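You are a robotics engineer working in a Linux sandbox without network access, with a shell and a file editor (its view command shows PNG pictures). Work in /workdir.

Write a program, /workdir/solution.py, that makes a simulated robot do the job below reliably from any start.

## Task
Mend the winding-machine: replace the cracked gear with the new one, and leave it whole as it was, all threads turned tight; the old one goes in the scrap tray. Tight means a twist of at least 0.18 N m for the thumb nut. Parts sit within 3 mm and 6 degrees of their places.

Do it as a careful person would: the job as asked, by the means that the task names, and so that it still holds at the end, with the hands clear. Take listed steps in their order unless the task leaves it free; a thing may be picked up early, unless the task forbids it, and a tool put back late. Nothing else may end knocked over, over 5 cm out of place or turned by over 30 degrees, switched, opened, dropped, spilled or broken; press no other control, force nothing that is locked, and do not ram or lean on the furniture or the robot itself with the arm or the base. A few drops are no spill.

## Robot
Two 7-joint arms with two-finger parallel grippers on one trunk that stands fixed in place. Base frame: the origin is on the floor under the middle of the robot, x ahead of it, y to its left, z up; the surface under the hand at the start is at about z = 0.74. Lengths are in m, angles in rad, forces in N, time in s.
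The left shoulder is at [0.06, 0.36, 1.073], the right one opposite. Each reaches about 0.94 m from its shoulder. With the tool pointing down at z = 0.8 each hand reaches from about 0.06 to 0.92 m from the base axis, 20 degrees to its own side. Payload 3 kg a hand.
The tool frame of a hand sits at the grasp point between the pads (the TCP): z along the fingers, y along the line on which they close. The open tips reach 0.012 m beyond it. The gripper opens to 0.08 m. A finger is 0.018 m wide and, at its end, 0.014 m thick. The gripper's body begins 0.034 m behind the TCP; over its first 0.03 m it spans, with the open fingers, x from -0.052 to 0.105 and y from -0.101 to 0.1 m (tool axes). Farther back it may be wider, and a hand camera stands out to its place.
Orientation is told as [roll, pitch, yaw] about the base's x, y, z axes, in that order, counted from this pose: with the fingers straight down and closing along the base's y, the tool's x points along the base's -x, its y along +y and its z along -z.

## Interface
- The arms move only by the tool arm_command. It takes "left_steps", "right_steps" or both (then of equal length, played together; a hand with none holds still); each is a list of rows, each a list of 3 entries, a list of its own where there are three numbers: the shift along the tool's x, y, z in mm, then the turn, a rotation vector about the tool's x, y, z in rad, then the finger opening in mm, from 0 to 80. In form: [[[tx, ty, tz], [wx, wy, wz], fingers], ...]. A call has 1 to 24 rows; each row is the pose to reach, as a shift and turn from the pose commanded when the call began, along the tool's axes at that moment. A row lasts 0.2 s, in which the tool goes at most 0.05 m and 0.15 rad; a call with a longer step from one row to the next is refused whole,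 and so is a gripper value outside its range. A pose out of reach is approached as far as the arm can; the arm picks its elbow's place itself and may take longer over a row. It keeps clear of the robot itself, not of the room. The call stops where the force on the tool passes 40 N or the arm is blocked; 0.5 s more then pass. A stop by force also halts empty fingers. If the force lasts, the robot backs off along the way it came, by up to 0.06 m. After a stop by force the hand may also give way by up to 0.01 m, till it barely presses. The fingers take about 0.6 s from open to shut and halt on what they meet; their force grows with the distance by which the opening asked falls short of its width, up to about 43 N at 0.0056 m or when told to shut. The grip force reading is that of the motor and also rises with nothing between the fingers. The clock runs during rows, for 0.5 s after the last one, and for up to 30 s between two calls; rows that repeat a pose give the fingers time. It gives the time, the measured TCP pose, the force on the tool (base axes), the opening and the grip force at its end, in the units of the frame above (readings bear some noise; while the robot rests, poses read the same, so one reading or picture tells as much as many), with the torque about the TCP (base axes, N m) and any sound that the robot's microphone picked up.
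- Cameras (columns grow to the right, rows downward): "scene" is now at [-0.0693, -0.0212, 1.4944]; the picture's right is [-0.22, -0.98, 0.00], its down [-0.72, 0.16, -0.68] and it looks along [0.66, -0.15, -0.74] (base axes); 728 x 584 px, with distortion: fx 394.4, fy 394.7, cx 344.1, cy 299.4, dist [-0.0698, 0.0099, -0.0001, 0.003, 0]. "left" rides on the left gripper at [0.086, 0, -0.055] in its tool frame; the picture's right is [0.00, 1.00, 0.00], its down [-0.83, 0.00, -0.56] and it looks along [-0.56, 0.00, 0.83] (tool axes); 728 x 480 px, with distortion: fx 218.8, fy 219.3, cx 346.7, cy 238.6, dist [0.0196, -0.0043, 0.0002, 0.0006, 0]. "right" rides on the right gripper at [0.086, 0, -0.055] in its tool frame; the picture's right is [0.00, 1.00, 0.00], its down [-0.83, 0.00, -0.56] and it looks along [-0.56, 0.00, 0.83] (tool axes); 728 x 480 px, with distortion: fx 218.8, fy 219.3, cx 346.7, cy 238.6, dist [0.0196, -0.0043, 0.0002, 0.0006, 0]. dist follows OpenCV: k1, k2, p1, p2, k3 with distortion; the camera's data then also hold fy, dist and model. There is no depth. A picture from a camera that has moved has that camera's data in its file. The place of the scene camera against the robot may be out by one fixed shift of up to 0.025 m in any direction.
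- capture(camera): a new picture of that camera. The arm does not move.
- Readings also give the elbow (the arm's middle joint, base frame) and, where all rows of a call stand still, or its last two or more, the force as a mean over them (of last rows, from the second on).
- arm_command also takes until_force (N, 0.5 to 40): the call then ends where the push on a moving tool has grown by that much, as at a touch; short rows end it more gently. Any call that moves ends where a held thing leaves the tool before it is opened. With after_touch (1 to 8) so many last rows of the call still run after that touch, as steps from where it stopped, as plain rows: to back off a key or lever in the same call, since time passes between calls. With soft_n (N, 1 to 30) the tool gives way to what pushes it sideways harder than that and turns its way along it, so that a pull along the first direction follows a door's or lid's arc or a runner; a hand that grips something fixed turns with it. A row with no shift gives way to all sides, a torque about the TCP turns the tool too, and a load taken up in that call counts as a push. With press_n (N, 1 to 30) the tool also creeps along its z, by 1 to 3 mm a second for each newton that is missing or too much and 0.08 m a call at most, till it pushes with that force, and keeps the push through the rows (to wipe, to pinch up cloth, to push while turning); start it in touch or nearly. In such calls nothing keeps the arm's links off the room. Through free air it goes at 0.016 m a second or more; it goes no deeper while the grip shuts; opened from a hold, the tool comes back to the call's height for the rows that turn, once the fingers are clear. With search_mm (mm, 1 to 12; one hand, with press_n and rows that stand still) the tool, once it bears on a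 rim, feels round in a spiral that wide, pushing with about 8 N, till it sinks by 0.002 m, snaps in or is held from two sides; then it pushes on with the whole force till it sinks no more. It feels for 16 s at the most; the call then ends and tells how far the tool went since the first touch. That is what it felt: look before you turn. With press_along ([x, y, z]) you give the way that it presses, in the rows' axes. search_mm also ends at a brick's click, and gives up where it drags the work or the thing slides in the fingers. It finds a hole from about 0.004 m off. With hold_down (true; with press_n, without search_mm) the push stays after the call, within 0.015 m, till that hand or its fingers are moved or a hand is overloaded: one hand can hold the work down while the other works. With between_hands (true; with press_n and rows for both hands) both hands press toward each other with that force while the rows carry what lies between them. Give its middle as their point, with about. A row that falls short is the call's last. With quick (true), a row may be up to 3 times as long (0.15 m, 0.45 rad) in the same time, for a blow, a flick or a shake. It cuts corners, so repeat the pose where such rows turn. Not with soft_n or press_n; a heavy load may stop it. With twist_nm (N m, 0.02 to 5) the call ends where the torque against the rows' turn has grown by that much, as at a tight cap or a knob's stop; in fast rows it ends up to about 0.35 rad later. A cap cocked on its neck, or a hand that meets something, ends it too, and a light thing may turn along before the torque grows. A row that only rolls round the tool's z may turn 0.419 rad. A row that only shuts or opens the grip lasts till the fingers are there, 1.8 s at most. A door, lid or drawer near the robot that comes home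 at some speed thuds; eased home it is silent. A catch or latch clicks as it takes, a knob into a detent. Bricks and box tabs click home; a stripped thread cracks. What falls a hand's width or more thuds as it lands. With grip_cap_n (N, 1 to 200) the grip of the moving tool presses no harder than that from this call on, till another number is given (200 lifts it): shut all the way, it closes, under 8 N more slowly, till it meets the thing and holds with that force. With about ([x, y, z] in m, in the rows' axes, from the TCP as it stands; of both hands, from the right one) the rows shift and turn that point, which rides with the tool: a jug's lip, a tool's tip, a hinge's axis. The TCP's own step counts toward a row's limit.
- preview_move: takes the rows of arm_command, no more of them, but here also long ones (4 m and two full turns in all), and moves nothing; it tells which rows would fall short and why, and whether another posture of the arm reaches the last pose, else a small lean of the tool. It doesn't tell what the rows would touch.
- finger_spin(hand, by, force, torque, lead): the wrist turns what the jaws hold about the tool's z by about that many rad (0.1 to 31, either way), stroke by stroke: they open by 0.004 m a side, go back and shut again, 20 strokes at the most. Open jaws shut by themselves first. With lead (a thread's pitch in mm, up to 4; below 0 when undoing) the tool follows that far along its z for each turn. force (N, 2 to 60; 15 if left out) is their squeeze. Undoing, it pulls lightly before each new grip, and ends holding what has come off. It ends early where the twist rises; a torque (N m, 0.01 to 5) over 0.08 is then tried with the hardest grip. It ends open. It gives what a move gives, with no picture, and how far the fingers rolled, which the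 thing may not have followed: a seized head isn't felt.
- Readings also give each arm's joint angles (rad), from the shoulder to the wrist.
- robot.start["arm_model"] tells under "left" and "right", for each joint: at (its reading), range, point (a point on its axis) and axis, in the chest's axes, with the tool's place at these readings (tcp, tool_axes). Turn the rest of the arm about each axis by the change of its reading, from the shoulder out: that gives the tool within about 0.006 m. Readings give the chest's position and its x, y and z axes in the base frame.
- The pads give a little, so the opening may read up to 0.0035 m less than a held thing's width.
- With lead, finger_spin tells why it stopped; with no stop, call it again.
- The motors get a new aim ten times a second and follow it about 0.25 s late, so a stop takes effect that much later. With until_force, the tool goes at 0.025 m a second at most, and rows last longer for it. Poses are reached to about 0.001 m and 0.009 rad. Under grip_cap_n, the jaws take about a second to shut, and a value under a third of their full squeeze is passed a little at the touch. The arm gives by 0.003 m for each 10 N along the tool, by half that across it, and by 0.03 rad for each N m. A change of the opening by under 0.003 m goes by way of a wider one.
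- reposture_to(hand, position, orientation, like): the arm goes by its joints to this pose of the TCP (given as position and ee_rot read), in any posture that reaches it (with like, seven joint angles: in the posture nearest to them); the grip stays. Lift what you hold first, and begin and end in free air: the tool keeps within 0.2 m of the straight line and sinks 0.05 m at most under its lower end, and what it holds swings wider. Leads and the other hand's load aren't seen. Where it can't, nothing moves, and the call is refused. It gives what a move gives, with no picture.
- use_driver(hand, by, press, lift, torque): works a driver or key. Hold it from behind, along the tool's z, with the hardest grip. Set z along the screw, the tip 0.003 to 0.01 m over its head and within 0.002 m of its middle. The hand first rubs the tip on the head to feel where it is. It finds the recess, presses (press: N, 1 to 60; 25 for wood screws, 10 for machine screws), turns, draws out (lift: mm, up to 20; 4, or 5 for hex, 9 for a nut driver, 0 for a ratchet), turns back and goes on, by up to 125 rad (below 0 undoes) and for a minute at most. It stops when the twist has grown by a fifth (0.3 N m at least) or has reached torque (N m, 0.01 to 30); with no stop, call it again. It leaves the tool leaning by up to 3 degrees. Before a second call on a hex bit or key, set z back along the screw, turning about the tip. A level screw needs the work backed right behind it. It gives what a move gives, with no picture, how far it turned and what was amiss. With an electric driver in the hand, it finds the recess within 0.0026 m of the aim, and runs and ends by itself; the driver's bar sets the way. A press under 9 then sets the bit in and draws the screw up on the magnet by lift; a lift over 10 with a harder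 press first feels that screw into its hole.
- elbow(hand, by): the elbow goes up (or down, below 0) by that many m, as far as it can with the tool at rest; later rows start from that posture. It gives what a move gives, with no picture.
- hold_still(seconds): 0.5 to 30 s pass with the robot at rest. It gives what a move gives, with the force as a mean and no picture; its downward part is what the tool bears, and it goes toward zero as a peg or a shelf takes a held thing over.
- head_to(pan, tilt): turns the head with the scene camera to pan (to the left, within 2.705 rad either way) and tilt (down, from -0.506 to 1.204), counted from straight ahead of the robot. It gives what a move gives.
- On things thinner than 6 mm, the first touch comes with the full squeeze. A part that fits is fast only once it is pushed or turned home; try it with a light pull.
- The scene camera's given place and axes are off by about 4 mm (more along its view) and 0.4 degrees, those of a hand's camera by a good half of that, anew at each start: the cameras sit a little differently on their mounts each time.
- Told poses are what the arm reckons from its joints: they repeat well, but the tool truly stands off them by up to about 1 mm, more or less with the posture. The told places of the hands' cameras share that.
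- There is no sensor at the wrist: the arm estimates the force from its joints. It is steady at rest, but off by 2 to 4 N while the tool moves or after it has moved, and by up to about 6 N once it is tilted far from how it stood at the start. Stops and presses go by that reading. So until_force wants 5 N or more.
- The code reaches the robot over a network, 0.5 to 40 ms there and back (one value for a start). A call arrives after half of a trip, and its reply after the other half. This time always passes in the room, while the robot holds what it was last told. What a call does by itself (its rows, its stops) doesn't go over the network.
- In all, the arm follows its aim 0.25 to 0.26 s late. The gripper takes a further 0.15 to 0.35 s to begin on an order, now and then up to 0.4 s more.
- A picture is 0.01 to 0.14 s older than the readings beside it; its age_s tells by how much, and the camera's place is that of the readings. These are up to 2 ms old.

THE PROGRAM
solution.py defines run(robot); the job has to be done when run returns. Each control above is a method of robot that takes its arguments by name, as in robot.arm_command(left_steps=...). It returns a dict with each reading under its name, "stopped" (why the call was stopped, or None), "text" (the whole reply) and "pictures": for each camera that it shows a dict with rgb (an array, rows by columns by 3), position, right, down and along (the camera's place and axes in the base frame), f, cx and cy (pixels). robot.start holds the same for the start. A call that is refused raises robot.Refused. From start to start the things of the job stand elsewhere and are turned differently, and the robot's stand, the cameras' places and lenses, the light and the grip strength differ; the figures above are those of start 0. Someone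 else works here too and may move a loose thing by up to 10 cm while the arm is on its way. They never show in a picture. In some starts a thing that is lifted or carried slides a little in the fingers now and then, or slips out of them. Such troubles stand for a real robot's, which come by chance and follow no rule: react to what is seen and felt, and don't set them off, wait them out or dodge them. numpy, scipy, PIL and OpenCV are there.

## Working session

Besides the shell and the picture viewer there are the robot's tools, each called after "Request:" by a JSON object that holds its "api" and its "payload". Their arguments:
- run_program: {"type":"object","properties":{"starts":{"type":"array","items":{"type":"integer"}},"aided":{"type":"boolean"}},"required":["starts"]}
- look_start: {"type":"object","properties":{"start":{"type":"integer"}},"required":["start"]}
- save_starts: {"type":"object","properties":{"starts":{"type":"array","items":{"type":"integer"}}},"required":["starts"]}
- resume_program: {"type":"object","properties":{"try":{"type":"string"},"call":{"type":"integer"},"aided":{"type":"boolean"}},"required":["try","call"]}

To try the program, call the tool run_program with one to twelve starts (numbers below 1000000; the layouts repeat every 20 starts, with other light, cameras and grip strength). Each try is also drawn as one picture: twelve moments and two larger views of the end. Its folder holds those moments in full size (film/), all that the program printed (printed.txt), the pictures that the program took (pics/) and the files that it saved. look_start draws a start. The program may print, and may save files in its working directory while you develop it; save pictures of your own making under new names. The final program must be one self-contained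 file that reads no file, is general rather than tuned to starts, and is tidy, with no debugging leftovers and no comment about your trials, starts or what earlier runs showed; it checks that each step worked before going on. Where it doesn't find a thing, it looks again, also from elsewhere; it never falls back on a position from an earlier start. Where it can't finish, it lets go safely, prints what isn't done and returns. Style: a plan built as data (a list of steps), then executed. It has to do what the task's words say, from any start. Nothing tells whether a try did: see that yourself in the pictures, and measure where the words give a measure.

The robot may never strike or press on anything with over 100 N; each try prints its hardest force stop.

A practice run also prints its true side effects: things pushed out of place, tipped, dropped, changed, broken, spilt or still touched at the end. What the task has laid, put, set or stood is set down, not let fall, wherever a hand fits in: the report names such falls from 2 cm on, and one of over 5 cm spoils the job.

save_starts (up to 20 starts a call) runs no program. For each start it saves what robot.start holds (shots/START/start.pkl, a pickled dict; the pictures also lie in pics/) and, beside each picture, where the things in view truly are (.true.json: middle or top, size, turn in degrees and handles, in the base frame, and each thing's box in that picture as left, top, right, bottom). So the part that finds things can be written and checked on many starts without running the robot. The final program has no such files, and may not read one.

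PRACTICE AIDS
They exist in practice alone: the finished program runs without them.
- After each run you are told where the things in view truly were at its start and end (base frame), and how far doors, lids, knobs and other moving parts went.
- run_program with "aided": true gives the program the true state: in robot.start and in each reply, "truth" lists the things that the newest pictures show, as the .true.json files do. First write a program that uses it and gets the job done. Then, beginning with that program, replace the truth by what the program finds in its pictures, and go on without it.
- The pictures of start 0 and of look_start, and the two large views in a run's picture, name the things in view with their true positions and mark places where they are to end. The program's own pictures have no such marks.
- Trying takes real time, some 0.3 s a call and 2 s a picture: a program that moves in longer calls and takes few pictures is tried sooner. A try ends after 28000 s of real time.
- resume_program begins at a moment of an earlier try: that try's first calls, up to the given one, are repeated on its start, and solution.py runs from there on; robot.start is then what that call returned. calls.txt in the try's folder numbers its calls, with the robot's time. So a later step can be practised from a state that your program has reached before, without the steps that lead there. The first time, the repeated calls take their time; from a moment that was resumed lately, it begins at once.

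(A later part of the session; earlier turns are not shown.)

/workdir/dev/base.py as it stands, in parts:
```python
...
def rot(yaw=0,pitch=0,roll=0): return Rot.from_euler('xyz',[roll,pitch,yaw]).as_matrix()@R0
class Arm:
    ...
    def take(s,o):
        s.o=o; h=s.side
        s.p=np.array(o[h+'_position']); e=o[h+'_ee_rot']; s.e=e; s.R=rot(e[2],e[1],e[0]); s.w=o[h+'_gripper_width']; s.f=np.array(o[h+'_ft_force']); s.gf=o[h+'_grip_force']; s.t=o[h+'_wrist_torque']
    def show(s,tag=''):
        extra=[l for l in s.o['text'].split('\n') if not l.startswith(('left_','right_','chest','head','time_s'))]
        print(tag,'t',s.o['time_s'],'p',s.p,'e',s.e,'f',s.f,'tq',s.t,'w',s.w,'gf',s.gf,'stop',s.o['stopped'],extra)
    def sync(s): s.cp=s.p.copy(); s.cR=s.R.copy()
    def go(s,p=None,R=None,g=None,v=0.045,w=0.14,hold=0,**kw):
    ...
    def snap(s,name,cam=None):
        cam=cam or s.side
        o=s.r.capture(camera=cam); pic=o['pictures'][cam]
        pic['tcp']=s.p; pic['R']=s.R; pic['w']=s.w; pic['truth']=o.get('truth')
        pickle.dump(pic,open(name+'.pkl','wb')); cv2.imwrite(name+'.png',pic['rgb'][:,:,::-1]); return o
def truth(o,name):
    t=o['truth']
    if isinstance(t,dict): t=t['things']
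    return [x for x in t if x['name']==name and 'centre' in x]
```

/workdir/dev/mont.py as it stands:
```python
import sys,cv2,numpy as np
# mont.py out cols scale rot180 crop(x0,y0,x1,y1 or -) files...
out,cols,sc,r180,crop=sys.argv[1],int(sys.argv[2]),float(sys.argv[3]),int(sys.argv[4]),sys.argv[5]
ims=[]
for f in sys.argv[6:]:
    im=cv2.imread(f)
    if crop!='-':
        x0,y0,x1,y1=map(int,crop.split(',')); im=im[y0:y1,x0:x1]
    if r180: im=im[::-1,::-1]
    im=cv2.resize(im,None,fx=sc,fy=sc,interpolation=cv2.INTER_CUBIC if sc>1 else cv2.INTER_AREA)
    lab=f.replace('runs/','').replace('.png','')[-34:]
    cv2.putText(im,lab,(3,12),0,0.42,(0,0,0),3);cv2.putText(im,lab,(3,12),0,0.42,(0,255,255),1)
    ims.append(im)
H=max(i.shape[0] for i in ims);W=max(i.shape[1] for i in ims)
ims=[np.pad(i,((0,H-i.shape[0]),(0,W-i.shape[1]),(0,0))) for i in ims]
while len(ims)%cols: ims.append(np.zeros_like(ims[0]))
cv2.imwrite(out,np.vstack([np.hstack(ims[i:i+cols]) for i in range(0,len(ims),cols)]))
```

View /workdir/v/c.png

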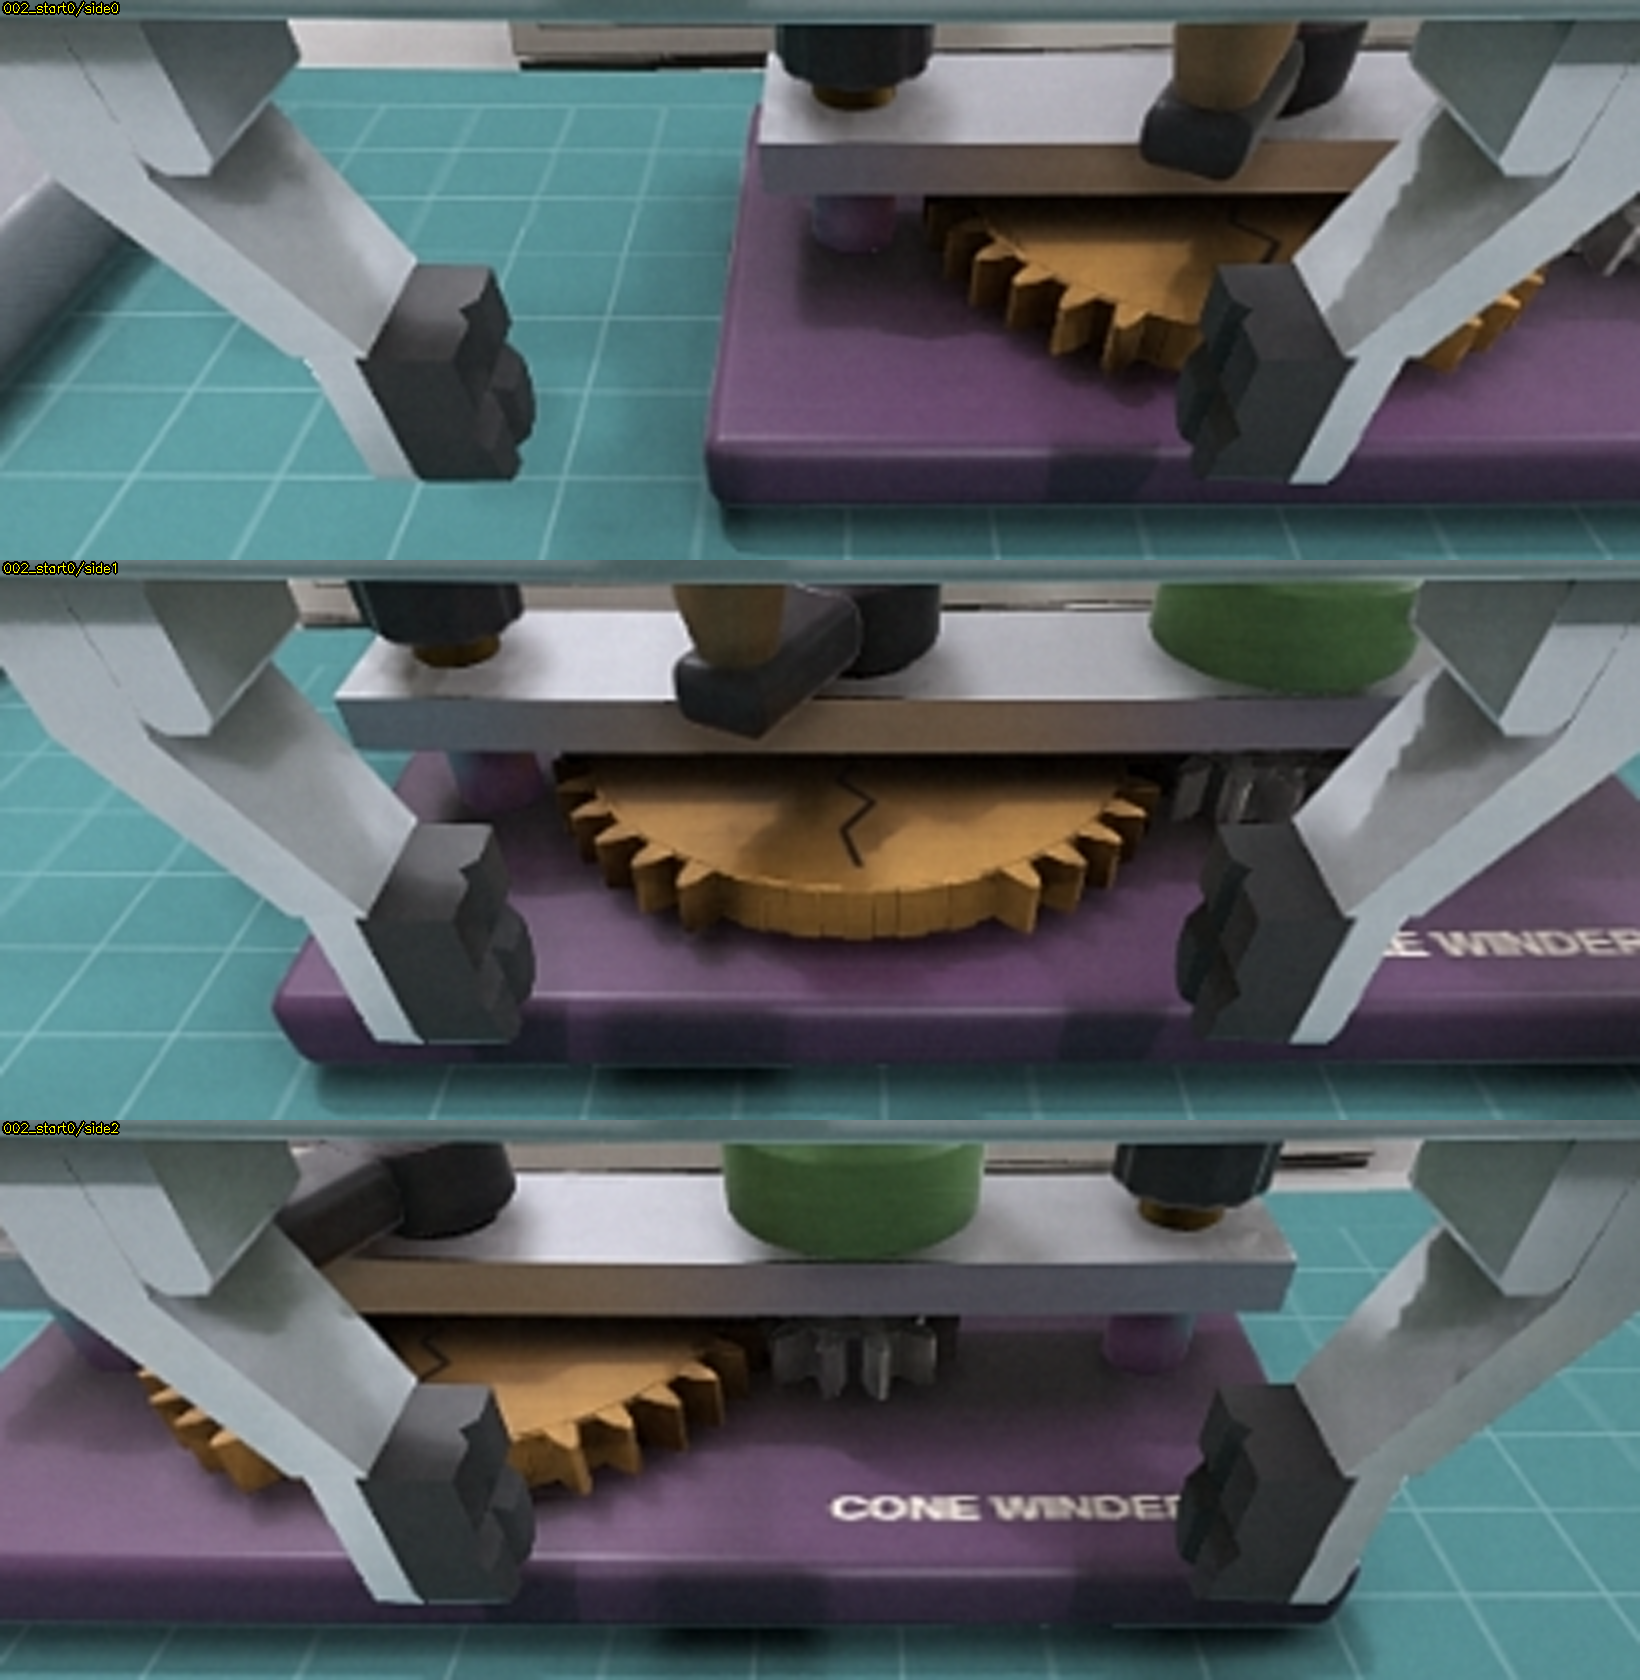

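View /workdir/v/d.png

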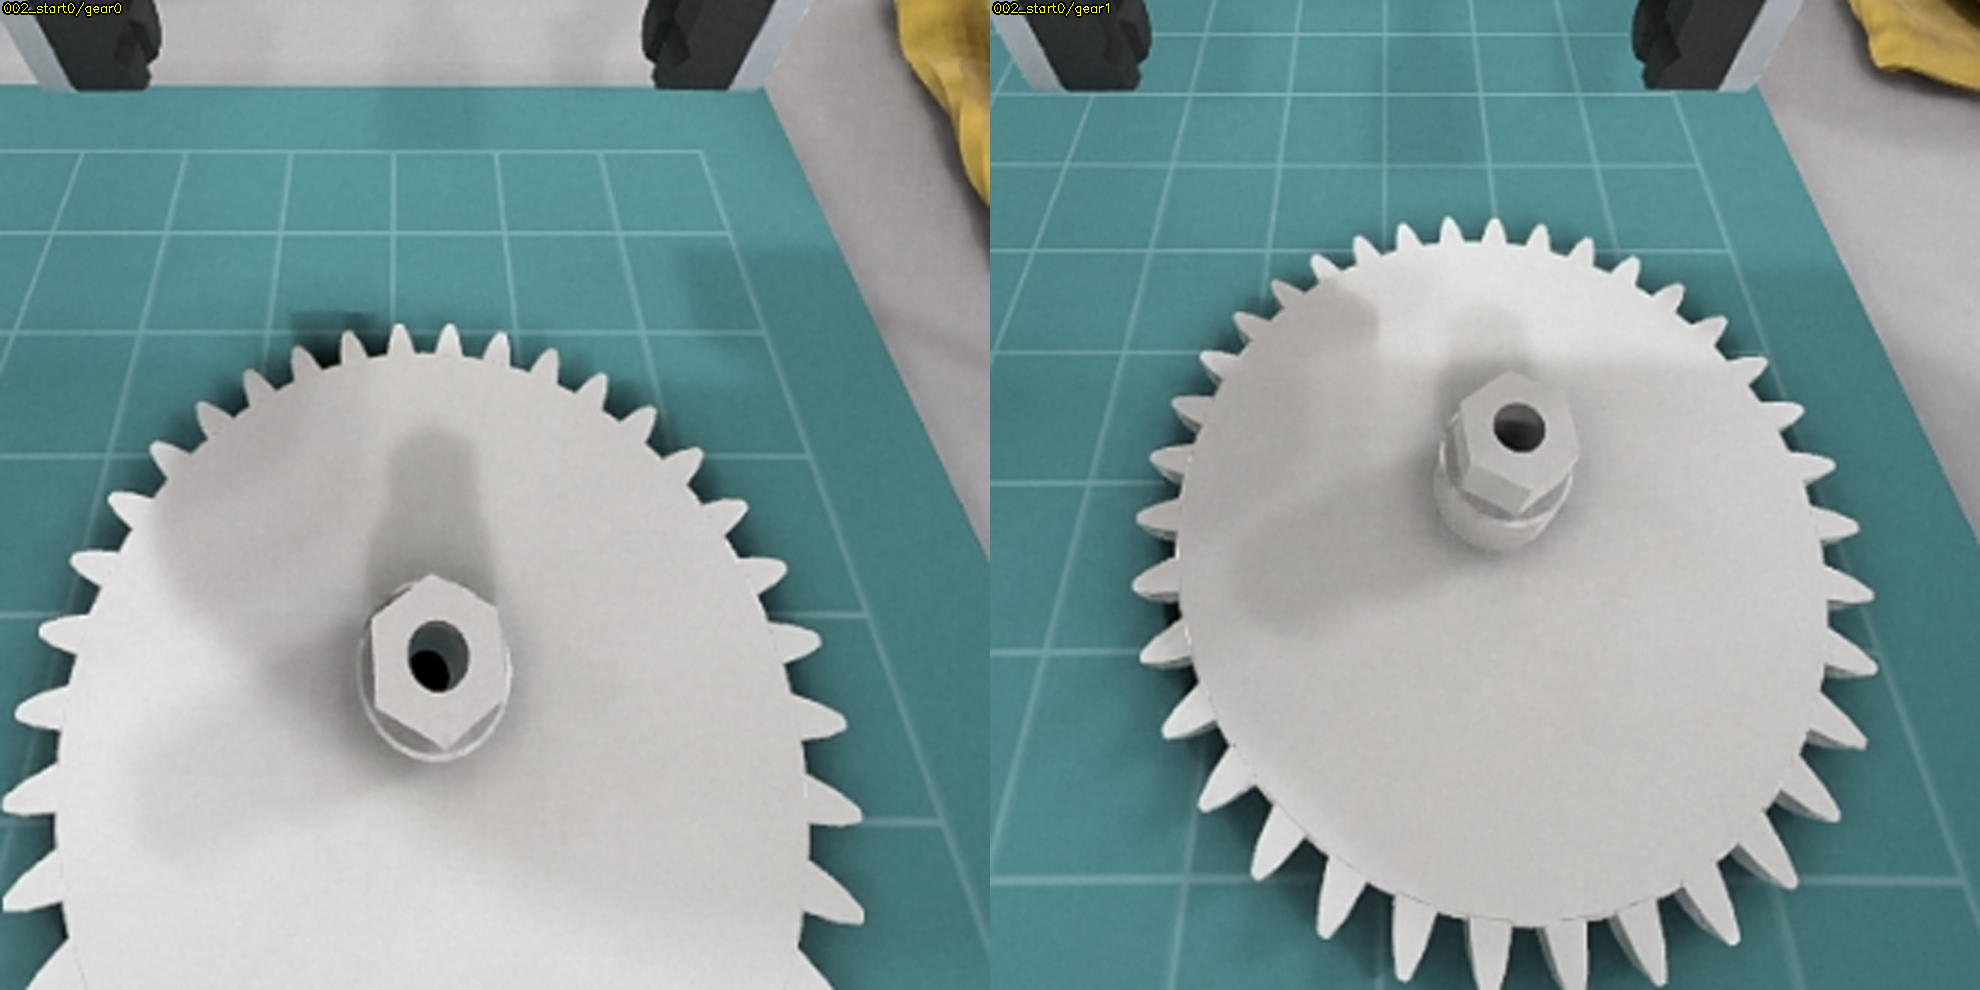

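```bash
cd /workdir && cat >> dev/base.py <<'EOF'
def tshow(o,*names):
    for n in names:
        for t in truth(o,n): print('   T',n,t['centre'],t['size'],t['yaw'],t['tilt'],t['foot_top_z'])
EOF
sed -i "s/('left_','right_','chest'/('left','right','chest'/" dev/base.py
cat > dev/e2.py <<'EOF'
def run(robot):
    a=Arm(robot,'right'); l=Arm(robot,'left')
    B=np.array(truth(robot.start,'winder base')[0]['centre']); B[2]=0
    l.go([0.45,0.45,1.1])
    # cone
    P=B+[0,-0.043,0]
    a.go(P+[0,0,0.92],rot(),g=50); a.go(P+[0,0,0.85]); a.snap('cone_open'); a.go(g=0,hold=3); a.show('cone grip'); a.snap('cone_grip')
    for z in [0.852,0.854,0.857,0.861,0.866,0.875,0.9]:
        a.go(P+[0,0,z],v=0.005,hold=2); a.show('lift'); tshow(a.o,'winding cone','winder base')
    a.snap('cone_up')
    K=B+[-0.13,-0.14,0]
    a.go(K+[0,0,0.9]); a.go(K+[0,0,0.815]); a.go(K+[0,0,0.80],v=0.003,until_force=6); a.show('set'); a.go(g=50,hold=3); a.go(K+[0,0,0.9]); tshow(a.o,'winding cone')
    a.go(P+[0.07,0,0.86]);a.go(P+[0.08,0,0.83]); a.snap('pinion')
    a.go(P+[0.07,0,0.87])
    # cap
    A=B+[0,0.03,0]
    a.go(A+[0,0,0.87],rot(-0.52),g=34); a.go(A+[0,0,0.817]); a.snap('cap_open'); a.go(g=0,hold=3); a.show('cap grip'); a.snap('cap_grip')
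    for z in [0.818,0.819,0.821,0.823,0.825,0.828,0.832,0.86]:
        a.go(A+[0,0,z],v=0.005,hold=2); a.show('lift'); tshow(a.o,'axle cap','winder base')
    a.snap('cap_up')
EOF
cat dev/base.py dev/e2.py > solution.py
```

```text
(no output)
```

Request:
{"api": "run_program", "payload": {"starts": [0], "aided": true}}

```text
start 0: the program ran to its end; ended at 41 s after 37 calls; force stops 0; side effects: cone winder cap is still touched; picture: runs/003_start0/film.png
truly, at the start (base frame, m): pinion middle [0.585, -0.193, 0.786], turned -75.0 degrees; gear middle [0.586, -0.483, 0.768], turned 34.0 degrees; gear bridge middle [0.585, -0.15, 0.787], turned -90.0 degrees; crank middle [0.571, -0.112, 0.813], turned 150.0 degrees; winding cone middle [0.585, -0.193, 0.834], turned -75.0 degrees; axle cap middle [0.585, -0.12, 0.811], turned -90.0 degrees; thumb nut middle [0.585, -0.05, 0.799], turned -90.0 degrees; thumb nut middle [0.585, -0.25, 0.799], turned -90.0 degrees; cracked gear middle [0.588, -0.12, 0.786], turned -90.0 degrees; scrap tray top [0.61, 0.185, 0.755], turned -90.0 degrees; winder base middle [0.585, -0.15, 0.782], turned -90.0 degrees; scrap tray middle [0.61, 0.185, 0.761], turned -90.0 degrees; project board middle [0.545, -0.15, 0.745], turned -90.0 degrees; winder leaflet middle [0.842, -0.149, 0.873], turned -87.0 degrees
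truly, at the end (base frame, m): pinion middle [0.584, -0.194, 0.786], turned -75.0 degrees; gear middle [0.586, -0.483, 0.768], turned 34.0 degrees; gear bridge middle [0.585, -0.151, 0.787], turned -90.0 degrees; crank middle [0.57, -0.113, 0.812], turned 150.0 degrees; winding cone middle [0.455, -0.29, 0.792], turned -75.0 degrees; axle cap middle [0.584, -0.12, 0.854], turned -91.0 degrees; thumb nut middle [0.584, -0.051, 0.799], turned -90.0 degrees; thumb nut middle [0.585, -0.251, 0.799], turned -90.0 degrees; cracked gear middle [0.587, -0.121, 0.786], turned -90.0 degrees; scrap tray top [0.61, 0.185, 0.755], turned -90.0 degrees; winder base middle [0.585, -0.151, 0.782], turned -90.0 degrees; project board middle [0.545, -0.15, 0.745], turned -90.0 degrees; winder leaflet middle [0.842, -0.149, 0.873], turned -87.0 degrees; scrap tray middle [0.61, 0.185, 0.761], turned -90.0 degrees
.517] f [-2.2 -1.8  3.7] tq [-0.16, -0.15, 0.03] w 0.0166 gf 43.5 stop None ['heard: pop']
lift t 31.7 p [ 0.5849 -0.1205  0.8184] e [0.0, -0.004, -0.517] f [-2.1 -1.7  3.7] tq [-0.15, -0.14, 0.04] w 0.0166 gf 43.2 stop None []
   T axle cap [0.585, -0.121, 0.812] [0.018, 0.018, 0.013] -91.0 0 [0.806, 0.819]
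   T winder base [0.585, -0.151, 0.782] [0.25, 0.13, 0.062] -90.0 0 [0.751, 0.813]
lift t 32.8 p [ 0.5849 -0.1204  0.8184] e [-0.002, -0.002, -0.517] f [-2.1 -2.1  1.4] tq [-0.19, -0.12, 0.0] w 0.0166 gf 43.1 stop None []
   T axle cap [0.585, -0.12, 0.812] [0.018, 0.018, 0.013] -91.0 0 [0.806, 0.819]
   T winder base [0.585, -0.151, 0.782] [0.25, 0.13, 0.062] -90.0 0 [0.751, 0.813]
lift t 34.0 p [ 0.5849 -0.1203  0.8199] e [-0.002, -0.002, -0.517] f [-1.6 -2.4  0. ] tq [-0.06, 0.0, -0.05] w 0.0166 gf 42.8 stop None []
   T axle cap [0.585, -0.12, 0.814] [0.018, 0.018, 0.013] -91.0 0 [0.807, 0.821]
   T winder base [0.585, -0.151, 0.782] [0.25, 0.13, 0.062] -90.0 0 [0.751, 0.813]
lift t 35.1 p [ 0.5847 -0.1203  0.8223] e [-0.002, -0.002, -0.517] f [-0.7 -2.4 -0.3] tq [0.07, 0.08, 0.06] w 0.0166 gf 42.8 stop None []
   T axle cap [0.585, -0.12, 0.816] [0.018, 0.018, 0.013] -91.0 0 [0.81, 0.823]
   T winder base [0.585, -0.151, 0.782] [0.25, 0.13, 0.062] -90.0 0 [0.751, 0.813]
lift t 36.2 p [ 0.5846 -0.1198  0.8242] e [0.0, -0.002, -0.517] f [-0.7 -0.6  0.1] tq [0.36, 0.03, 0.04] w 0.0166 gf 43.6 stop None []
   T axle cap [0.585, -0.12, 0.818] [0.018, 0.018, 0.013] -91.0 0 [0.812, 0.825]
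   T winder base [0.585, -0.151, 0.782] [0.25, 0.13, 0.062] -90.0 0 [0.751, 0.813]
lift t 37.3 p [ 0.5846 -0.12    0.8278] e [0.0, -0.002, -0.517] f [-1.1  0.1 -0.1] tq [0.14, -0.09, -0.02] w 0.0166 gf 43.1 stop None []
   T axle cap [0.585, -0.12, 0.822] [0.018, 0.018, 0.013] -91.0 0 [0.815, 0.828]
   T winder base [0.585, -0.151, 0.782] [0.25, 0.13, 0.062] -90.0 0 [0.751, 0.813]
lift t 38.5 p [ 0.5847 -0.1201  0.8319] e [0.0, -0.002, -0.517] f [-1.2  0.4 -0.4] tq [-0.05, -0.14, -0.06] w 0.0166 gf 42.7 stop None []
   T axle cap [0.585, -0.12, 0.826] [0.018, 0.018, 0.013] -91.0 0 [0.819, 0.832]
   T winder base [0.585, -0.151, 0.782] [0.25, 0.13, 0.062] -90.0 0 [0.751, 0.813]
lift t 40.6 p [ 0.5841 -0.1199  0.8599] e [0.0, -0.002, -0.517] f [-1.4  0.  -0.3] tq [0.02, 0.01, 0.04] w 0.0166 gf 42.9 stop None []
   T axle cap [0.584, -0.12, 0.854] [0.018, 0.018, 0.013] -91.0 0 [0.847, 0.86]
   T winder base [0.585, -0.151, 0.782] [0.25, 0.13, 0.062] -90.0 0 [0.751, 0.813]
```

```bash
cd /workdir && R=$(ls -d runs/* | tail -1); cat $R/printed.txt; python3 dev/mont.py v/c.png 3 1.9 1 180,60,520,420 $R/{cone_open,cone_grip,cone_up,pinion,cap_grip,cap_up}.png
```

```text
cone grip t 6.7 p [ 0.5846 -0.1925  0.85  ] e [0.0, -0.002, -0.002] f [-1.  -0.5  1.1] tq [0.11, -0.21, 0.11] w 0.0296 gf 42.4 stop None []
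lift t 7.9 p [ 0.5844 -0.1924  0.8518] e [0.0, -0.002, -0.002] f [-1.   0.4 -0.7] tq [-0.17, -0.26, 0.1] w 0.0296 gf 43.2 stop None []
   T winding cone [0.585, -0.192, 0.836] [0.044, 0.045, 0.082] -75.0 0 [0.795, 0.877]
   T winder base [0.585, -0.15, 0.782] [0.25, 0.13, 0.062] -90.0 0 [0.751, 0.813]
lift t 9.0 p [ 0.5845 -0.1925  0.8538] e [0.0, -0.002, -0.002] f [-0.7 -0.4 -1.2] tq [0.05, -0.26, 0.02] w 0.0296 gf 42.3 stop None []
   T winding cone [0.585, -0.192, 0.838] [0.044, 0.045, 0.082] -75.0 0 [0.797, 0.879]
   T winder base [0.585, -0.15, 0.782] [0.25, 0.13, 0.062] -90.0 0 [0.751, 0.813]
lift t 10.1 p [ 0.5846 -0.1924  0.8571] e [0.0, -0.002, -0.002] f [-0.1 -1.  -1. ] tq [0.04, -0.07, 0.17] w 0.0296 gf 42.7 stop None []
   T winding cone [0.585, -0.192, 0.841] [0.044, 0.045, 0.082] -75.0 0 [0.8, 0.882]
   T winder base [0.585, -0.15, 0.782] [0.25, 0.13, 0.062] -90.0 0 [0.751, 0.813]
lift t 11.2 p [ 0.5854 -0.1928  0.8612] e [0.0, -0.002, -0.002] f [-0.5 -0.4 -1.5] tq [0.06, -0.04, 0.04] w 0.0296 gf 41.9 stop None []
   T winding cone [0.586, -0.192, 0.845] [0.044, 0.045, 0.082] -75.0 0 [0.804, 0.886]
   T winder base [0.585, -0.15, 0.782] [0.25, 0.13, 0.062] -90.0 0 [0.751, 0.813]
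lift t 12.6 p [ 0.5851 -0.1926  0.8665] e [0.0, -0.002, -0.002] f [-0.5 -0.2 -2.2] tq [-0.06, 0.04, 0.04] w 0.0296 gf 43.2 stop None []
   T winding cone [0.586, -0.192, 0.85] [0.044, 0.045, 0.082] -75.0 0 [0.809, 0.892]
   T winder base [0.585, -0.15, 0.782] [0.25, 0.13, 0.062] -90.0 0 [0.751, 0.813]
lift t 13.9 p [ 0.5846 -0.1926  0.8752] e [0.0, -0.002, -0.002] f [-0.8 -0.4 -1.6] tq [0.03, -0.26, -0.11] w 0.0296 gf 42.7 stop None []
   T winding cone [0.585, -0.192, 0.859] [0.044, 0.045, 0.082] -75.0 0 [0.818, 0.9]
   T winder base [0.585, -0.15, 0.782] [0.25, 0.13, 0.062] -90.0 0 [0.751, 0.813]
lift t 16.0 p [ 0.5846 -0.1927  0.9003] e [0.0, -0.002, -0.002] f [-0.5 -0.6 -1.2] tq [-0.1, -0.24, -0.04] w 0.0296 gf 43.2 stop None []
   T winding cone [0.585, -0.192, 0.884] [0.044, 0.045, 0.082] -75.0 0 [0.843, 0.925]
   T winder base [0.585, -0.15, 0.782] [0.25, 0.13, 0.062] -90.0 0 [0.751, 0.813]
set t 20.2 p [ 0.4551 -0.2901  0.8082] e [0.002, 0.0, 0.0] f [-0.9 -0.2  1.7] tq [0.12, -0.21, 0.08] w 0.0295 gf 42.7 stop stopped in row 4 (right hand): the force on the tool changed by as much as was asked; the commanded pose now lies on the row's line, as far along as the tool got ["stopped in row 4 (right hand): the force on the tool changed by as much as was asked; the commanded pose now lies on the row's line, as far along as the tool got"]
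   T winding cone [0.455, -0.29, 0.792] [0.044, 0.045, 0.082] -75.0 0 [0.751, 0.833]
cap grip t 30.6 p [ 0.5849 -0.1205  0.8184] e [0.0, -0.004, -0.517] f [-2.2 -1.8  3.7] tq [-0.16, -0.15, 0.03] w 0.0166 gf 43.5 stop None ['heard: pop']
lift t 31.7 p [ 0.5849 -0.1205  0.8184] e [0.0, -0.004, -0.517] f [-2.1 -1.7  3.7] tq [-0.15, -0.14, 0.04] w 0.0166 gf 43.2 stop None []
   T axle cap [0.585, -0.121, 0.812] [0.018, 0.018, 0.013] -91.0 0 [0.806, 0.819]
   T winder base [0.585, -0.151, 0.782] [0.25, 0.13, 0.062] -90.0 0 [0.751, 0.813]
lift t 32.8 p [ 0.5849 -0.1204  0.8184] e [-0.002, -0.002, -0.517] f [-2.1 -2.1  1.4] tq [-0.19, -0.12, 0.0] w 0.0166 gf 43.1 stop None []
   T axle cap [0.585, -0.12, 0.812] [0.018, 0.018, 0.013] -91.0 0 [0.806, 0.819]
   T winder base [0.585, -0.151, 0.782] [0.25, 0.13, 0.062] -90.0 0 [0.751, 0.813]
lift t 34.0 p [ 0.5849 -0.1203  0.8199] e [-0.002, -0.002, -0.517] f [-1.6 -2.4  0. ] tq [-0.06, 0.0, -0.05] w 0.0166 gf 42.8 stop None []
   T axle cap [0.585, -0.12, 0.814] [0.018, 0.018, 0.013] -91.0 0 [0.807, 0.821]
   T winder base [0.585, -0.151, 0.782] [0.25, 0.13, 0.062] -90.0 0 [0.751, 0.813]
lift t 35.1 p [ 0.5847 -0.1203  0.8223] e [-0.002, -0.002, -0.517] f [-0.7 -2.4 -0.3] tq [0.07, 0.08, 0.06] w 0.0166 gf 42.8 stop None []
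   T axle cap [0.585, -0.12, 0.816] [0.018, 0.018, 0.013] -91.0 0 [0.81, 0.823]
   T winder base [0.585, -0.151, 0.782] [0.25, 0.13, 0.062] -90.0 0 [0.751, 0.813]
lift t 36.2 p [ 0.5846 -0.1198  0.8242] e [0.0, -0.002, -0.517] f [-0.7 -0.6  0.1] tq [0.36, 0.03, 0.04] w 0.0166 gf 43.6 stop None []
   T axle cap [0.585, -0.12, 0.818] [0.018, 0.018, 0.013] -91.0 0 [0.812, 0.825]
   T winder base [0.585, -0.151, 0.782] [0.25, 0.13, 0.062] -90.0 0 [0.751, 0.813]
lift t 37.3 p [ 0.5846 -0.12    0.8278] e [0.0, -0.002, -0.517] f [-1.1  0.1 -0.1] tq [0.14, -0.09, -0.02] w 0.0166 gf 43.1 stop None []
   T axle cap [0.585, -0.12, 0.822] [0.018, 0.018, 0.013] -91.0 0 [0.815, 0.828]
   T winder base [0.585, -0.151, 0.782] [0.25, 0.13, 0.062] -90.0 0 [0.751, 0.813]
lift t 38.5 p [ 0.5847 -0.1201  0.8319] e [0.0, -0.002, -0.517] f [-1.2  0.4 -0.4] tq [-0.05, -0.14, -0.06] w 0.0166 gf 42.7 stop None []
   T axle cap [0.585, -0.12, 0.826] [0.018, 0.018, 0.013] -91.0 0 [0.819, 0.832]
   T winder base [0.585, -0.151, 0.782] [0.25, 0.13, 0.062] -90.0 0 [0.751, 0.813]
lift t 40.6 p [ 0.5841 -0.1199  0.8599] e [0.0, -0.002, -0.517] f [-1.4  0.  -0.3] tq [0.02, 0.01, 0.04] w 0.0166 gf 42.9 stop None []
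   T axle cap [0.584, -0.12, 0.854] [0.018, 0.018, 0.013] -91.0 0 [0.847, 0.86]
   T winder base [0.585, -0.151, 0.782] [0.25, 0.13, 0.062] -90.0 0 [0.751, 0.813]
```

View /workdir/v/c.png

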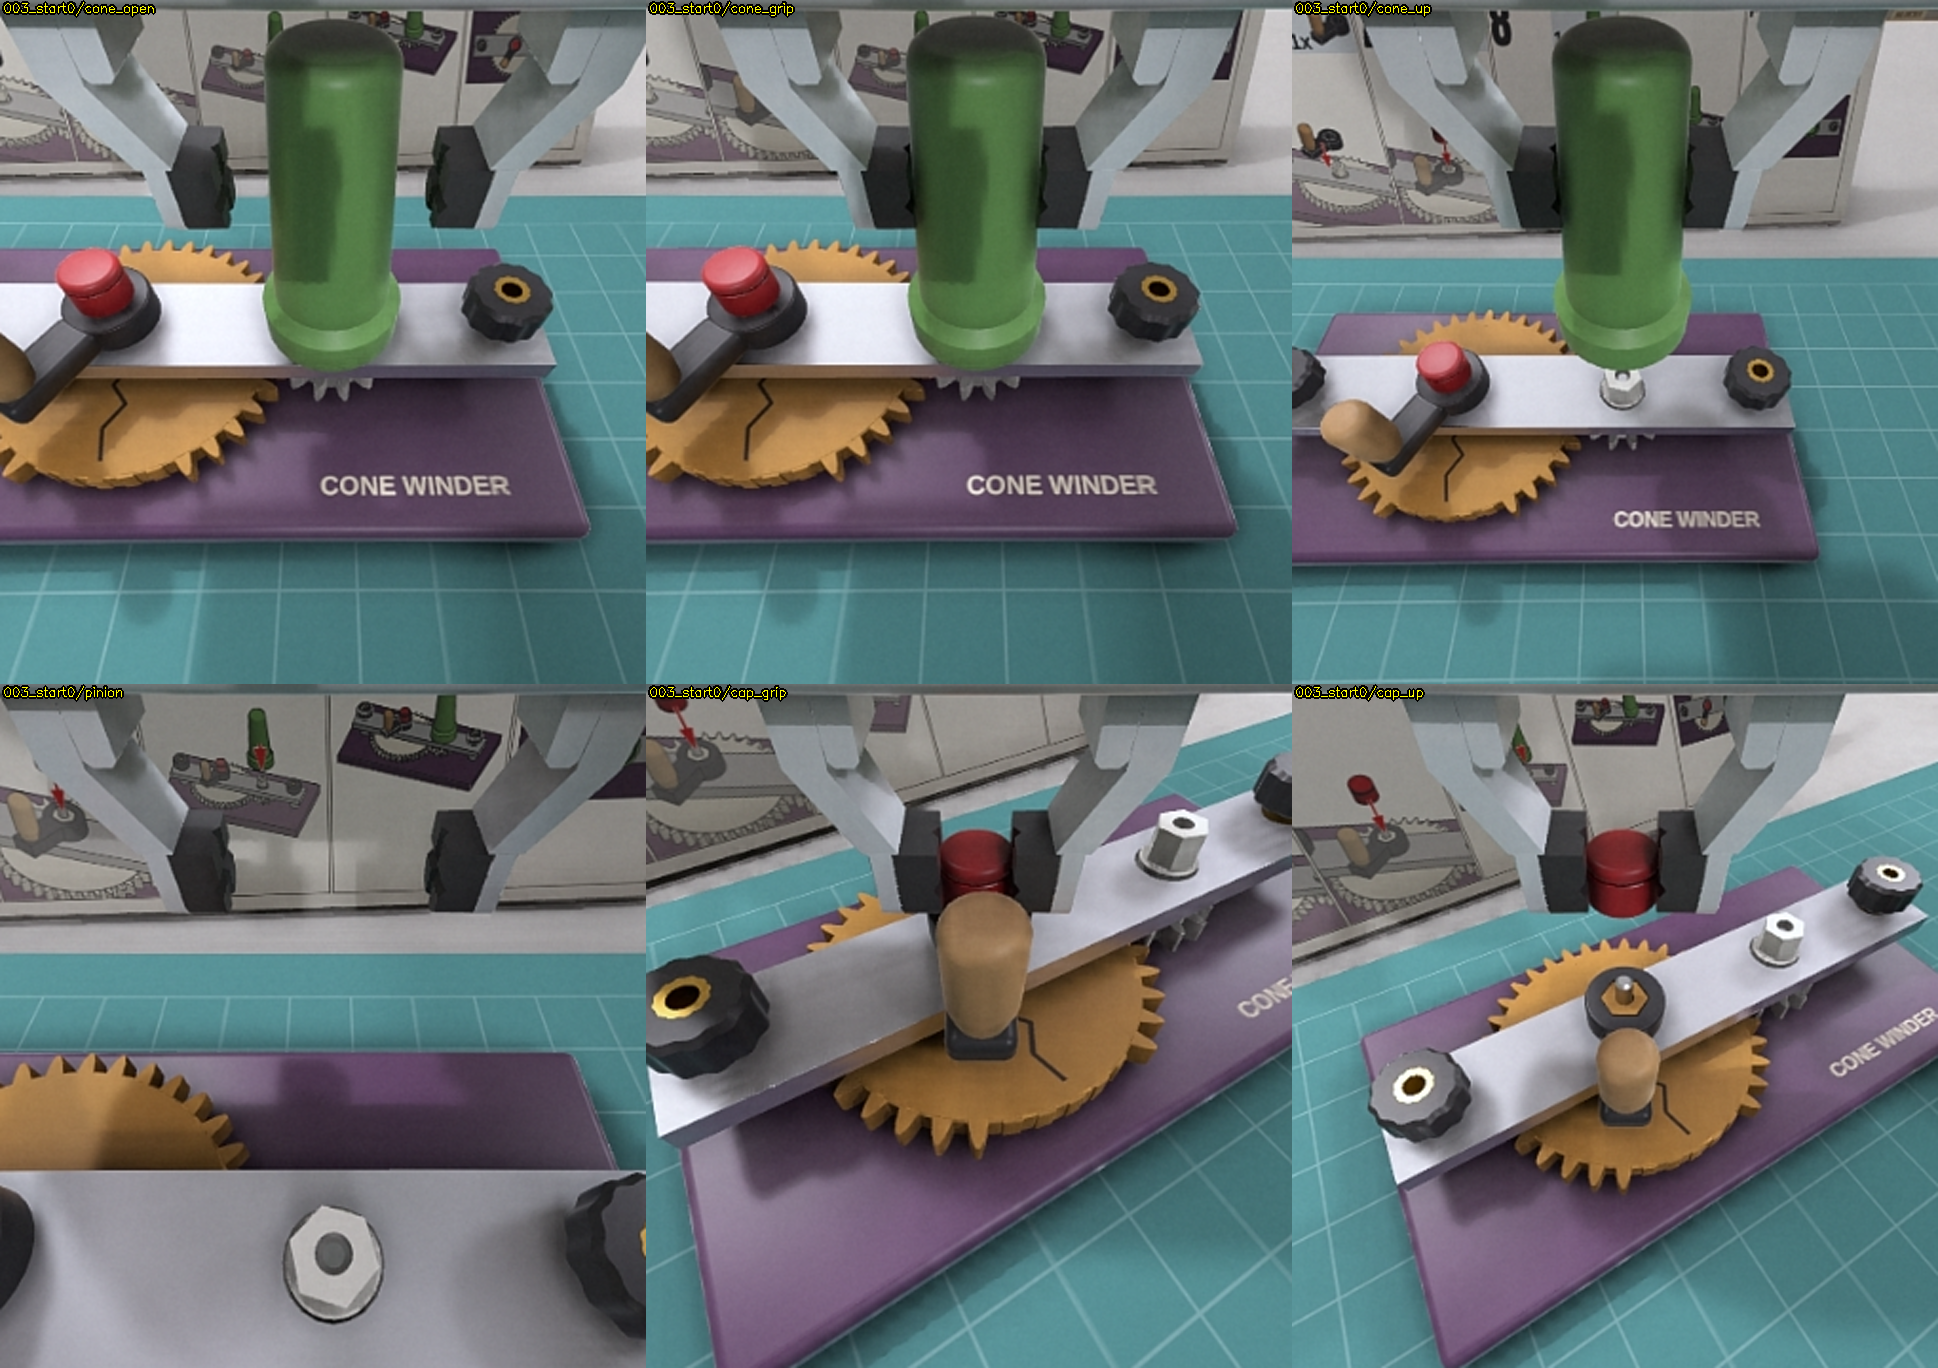

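```bash
cd /workdir && cat >> dev/base.py <<'EOF'
import builtins
_log=open('log.txt','w')
def print(*a):
    builtins.print(*a,file=_log,flush=True)
np.set_printoptions(precision=4,suppress=True,linewidth=200)
EOF
sed -i "s/,'stop',s.o\['stopped'\],extra/,extra/" dev/base.py
cat > dev/e3.py <<'EOF'
def run(robot):
    a=Arm(robot,'right'); a.g=0
    B=np.array([0.5846,-0.1507,0])
    K=B+[-0.13,-0.06,0]
    a.go(K+[0,0,0.86]); a.go(K+[0,0,0.77]); a.go(K+[0,0,0.755],v=0.002,until_force=6); a.show('set'); a.go(g=36,hold=3); a.go(K+[0,0,0.86]); tshow(a.o,'axle cap')
    A=B+[0,0.03,0]
    a.go(A+[0.086,0,0.86],rot()); a.go(A+[0.086,0,0.83]); a.snap('crank_top'); a.go(A+[0.086,0,0.86])
    a.go(A+[0,0,0.86],rot(-0.52),g=44); a.go(A+[0,0,0.806]); a.go(g=0,hold=3); a.show('crank grip'); a.snap('crank_grip'); tshow(a.o,'crank')
    for z in [0.809,0.815,0.825,0.86]:
        a.go(A+[0,0,z],v=0.005,hold=2); a.show('lift'); tshow(a.o,'crank')
    a.snap('crank_up')
    K=B+[-0.115,0.02,0]
    a.go(K+[0,0,0.86]); a.go(K+[0,0,0.772]); a.go(K+[0,0,0.755],v=0.002,until_force=6); a.show('set'); a.go(g=44,hold=3); a.go(K+[0,0,0.86]); tshow(a.o,'crank'); a.snap('crank_park')
    N=B+[0,-0.1,0]
    a.go(N+[0,0,0.86],rot(),g=40); a.go(N+[0,0,0.806]); a.snap('nut_open')
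    for i in range(3):
        o=robot.finger_spin(hand='right',by=-12,lead=-1.25,force=30,torque=0.6); a.take(o); a.show('spin'); a.sync(); print([k for k in o.keys() if not k.startswith(('left','right'))])
        o=a.snap(f'nut{i}'); tshow(o,'thumb nut','winder base')
        if a.w<0.028: break
EOF
cat dev/base.py dev/e3.py > solution.py; tail -1 runs/003_start0/calls.txt
```

```text
37 40.6 s capture
```

Request:
{"api": "resume_program", "payload": {"try": "003_start0", "call": 37, "aided": true}}

```text
start 0: the program ran to its end; ended at 258 s after 33 calls; force stops 0; side effects: none; picture: runs/004_start0/film.png
truly, at the start (base frame, m): pinion middle [0.585, -0.193, 0.786], turned -75.0 degrees; gear middle [0.586, -0.483, 0.768], turned 34.0 degrees; gear bridge middle [0.585, -0.15, 0.787], turned -90.0 degrees; crank middle [0.571, -0.112, 0.813], turned 150.0 degrees; winding cone middle [0.585, -0.193, 0.834], turned -75.0 degrees; axle cap middle [0.585, -0.12, 0.811], turned -90.0 degrees; thumb nut middle [0.585, -0.05, 0.799], turned -90.0 degrees; thumb nut middle [0.585, -0.25, 0.799], turned -90.0 degrees; cracked gear middle [0.588, -0.12, 0.786], turned -90.0 degrees; scrap tray top [0.61, 0.185, 0.755], turned -90.0 degrees; winder base middle [0.585, -0.15, 0.782], turned -90.0 degrees; scrap tray middle [0.61, 0.185, 0.761], turned -90.0 degrees; project board middle [0.545, -0.15, 0.745], turned -90.0 degrees; winder leaflet middle [0.842, -0.149, 0.873], turned -87.0 degrees
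truly, at the end (base frame, m): pinion middle [0.583, -0.194, 0.786], turned -76.0 degrees; gear middle [0.586, -0.483, 0.768], turned 34.0 degrees; gear bridge middle [0.584, -0.151, 0.787], turned -90.0 degrees; crank middle [0.455, -0.122, 0.771], turned 151.0 degrees; winding cone middle [0.455, -0.29, 0.792], turned -75.0 degrees; axle cap middle [0.454, -0.21, 0.757], turned -91.0 degrees; thumb nut middle [0.584, -0.051, 0.799], turned -90.0 degrees; thumb nut middle [0.583, -0.251, 0.805], turned 177.0 degrees; cracked gear middle [0.587, -0.121, 0.786], turned -90.0 degrees; scrap tray top [0.61, 0.185, 0.755], turned -90.0 degrees; winder base middle [0.584, -0.151, 0.782], turned -90.0 degrees; project board middle [0.545, -0.15, 0.745], turned -90.0 degrees; winder leaflet middle [0.842, -0.149, 0.873], turned -87.0 degrees; scrap tray middle [0.61, 0.185, 0.761], turned -90.0 degrees
```

```bash
cd /workdir && R=$(ls -d runs/* | tail -1); cat $R/log.txt; python3 dev/mont.py v/c.png 3 1.6 1 180,60,520,420 $R/{crank_top,crank_grip,crank_up,crank_park,nut_open,nut0}.png
```

```text
set t 44.5 p [ 0.4544 -0.2102  0.7637] e [0.001, -0.002, -0.516] f [-1.   0.   1.2] tq [0.06, -0.1, 0.19] w 0.0166 gf 42.8 ["stopped in row 5 (right hand): the force on the tool changed by as much as was asked; the commanded pose now lies on the row's line, as far along as the tool got"]
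   T axle cap [0.454, -0.21, 0.757] [0.018, 0.018, 0.013] -91.0 0 [0.751, 0.764]
crank grip t 54.4 p [ 0.5851 -0.1211  0.8058] e [-0.002, 0.0, -0.522] f [-0.9  1.4  0.6] tq [-0.36, -0.34, 0.27] w 0.0276 gf 43.4 []
   T crank [0.57, -0.113, 0.812] [0.055, 0.028, 0.04] 151.0 5 [0.79, 0.835]
lift t 55.6 p [ 0.5848 -0.1212  0.8083] e [-0.002, 0.0, -0.522] f [-0.8  1.3 -0.9] tq [-0.23, -0.25, 0.17] w 0.0276 gf 42.2 []
   T crank [0.57, -0.113, 0.815] [0.055, 0.028, 0.04] 151.0 5 [0.792, 0.837]
lift t 56.9 p [ 0.5851 -0.1211  0.8149] e [-0.002, 0.0, -0.522] f [-0.9  0.5 -1.7] tq [-0.17, -0.4, 0.1] w 0.0276 gf 43.1 []
   T crank [0.57, -0.113, 0.821] [0.055, 0.028, 0.04] 151.0 5 [0.799, 0.843]
lift t 58.5 p [ 0.5851 -0.1209  0.8247] e [-0.002, 0.0, -0.522] f [-1.  -0.2 -1.6] tq [-0.05, -0.28, -0.03] w 0.0276 gf 43.2 []
   T crank [0.57, -0.113, 0.831] [0.055, 0.028, 0.04] 151.0 5 [0.809, 0.854]
lift t 61.0 p [ 0.5848 -0.1214  0.8589] e [-0.002, 0.0, -0.522] f [-0.4  0.4 -1.2] tq [-0.07, -0.18, -0.04] w 0.0276 gf 43.0 []
   T crank [0.57, -0.113, 0.865] [0.055, 0.028, 0.04] 151.0 5 [0.843, 0.888]
set t 64.9 p [ 0.4708 -0.1304  0.7642] e [-0.002, 0.0, -0.522] f [-1.  -0.3  0.7] tq [0.06, -0.16, -0.05] w 0.0276 gf 42.9 ["stopped in row 7 (right hand): the force on the tool changed by as much as was asked; the commanded pose now lies on the row's line, as far along as the tool got"]
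   T crank [0.455, -0.122, 0.771] [0.055, 0.028, 0.04] 151.0 4 [0.749, 0.793]
spin t 125.8 p [ 0.5852 -0.2521  0.8081] e [0.008, 0.002, 2.604] f [-1.2  0.5  0. ] tq [-0.1, -0.11, -0.01] w 0.0404 gf 0.1 ['fingers rolled: -12.008', 'strokes: 5']
['stopped', 'text', 'time_s', 'chest position', 'chest axes', 'head pan, tilt', 'fingers rolled', 'strokes', 'truth', 'pictures']
   T thumb nut [0.584, -0.051, 0.799] [0.026, 0.026, 0.016] -90.0 0 [0.791, 0.807]
   T thumb nut [0.584, -0.251, 0.801] [0.026, 0.026, 0.016] -121.0 0 [0.793, 0.809]
   T winder base [0.584, -0.151, 0.782] [0.25, 0.13, 0.062] -90.0 0 [0.751, 0.813]
spin t 190.5 p [ 0.5834 -0.2512  0.8098] e [0.012, 0.001, 2.044] f [-1.6 -0.1  0.4] tq [-0.01, -0.18, 0.28] w 0.0394 gf 0.0 ['fingers rolled: -12.008', 'strokes: 6']
['stopped', 'text', 'time_s', 'chest position', 'chest axes', 'head pan, tilt', 'fingers rolled', 'strokes', 'truth', 'pictures']
   T thumb nut [0.584, -0.051, 0.799] [0.026, 0.026, 0.016] -90.0 0 [0.791, 0.807]
   T thumb nut [0.583, -0.251, 0.803] [0.026, 0.026, 0.016] -152.0 0 [0.795, 0.811]
   T winder base [0.584, -0.151, 0.782] [0.25, 0.13, 0.062] -90.0 0 [0.751, 0.813]
spin t 258.0 p [ 0.5836 -0.2515  0.8119] e [0.014, 0.016, 1.494] f [-0.4 -0.7  0.1] tq [-0.07, -0.19, 0.08] w 0.0404 gf 0.1 ['fingers rolled: -12.008', 'strokes: 6']
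['stopped', 'text', 'time_s', 'chest position', 'chest axes', 'head pan, tilt', 'fingers rolled', 'strokes', 'truth', 'pictures']
   T thumb nut [0.584, -0.051, 0.799] [0.026, 0.026, 0.016] -90.0 0 [0.791, 0.807]
   T thumb nut [0.583, -0.251, 0.805] [0.026, 0.026, 0.016] 177.0 0 [0.797, 0.813]
   T winder base [0.584, -0.151, 0.782] [0.25, 0.13, 0.062] -90.0 0 [0.751, 0.813]
```

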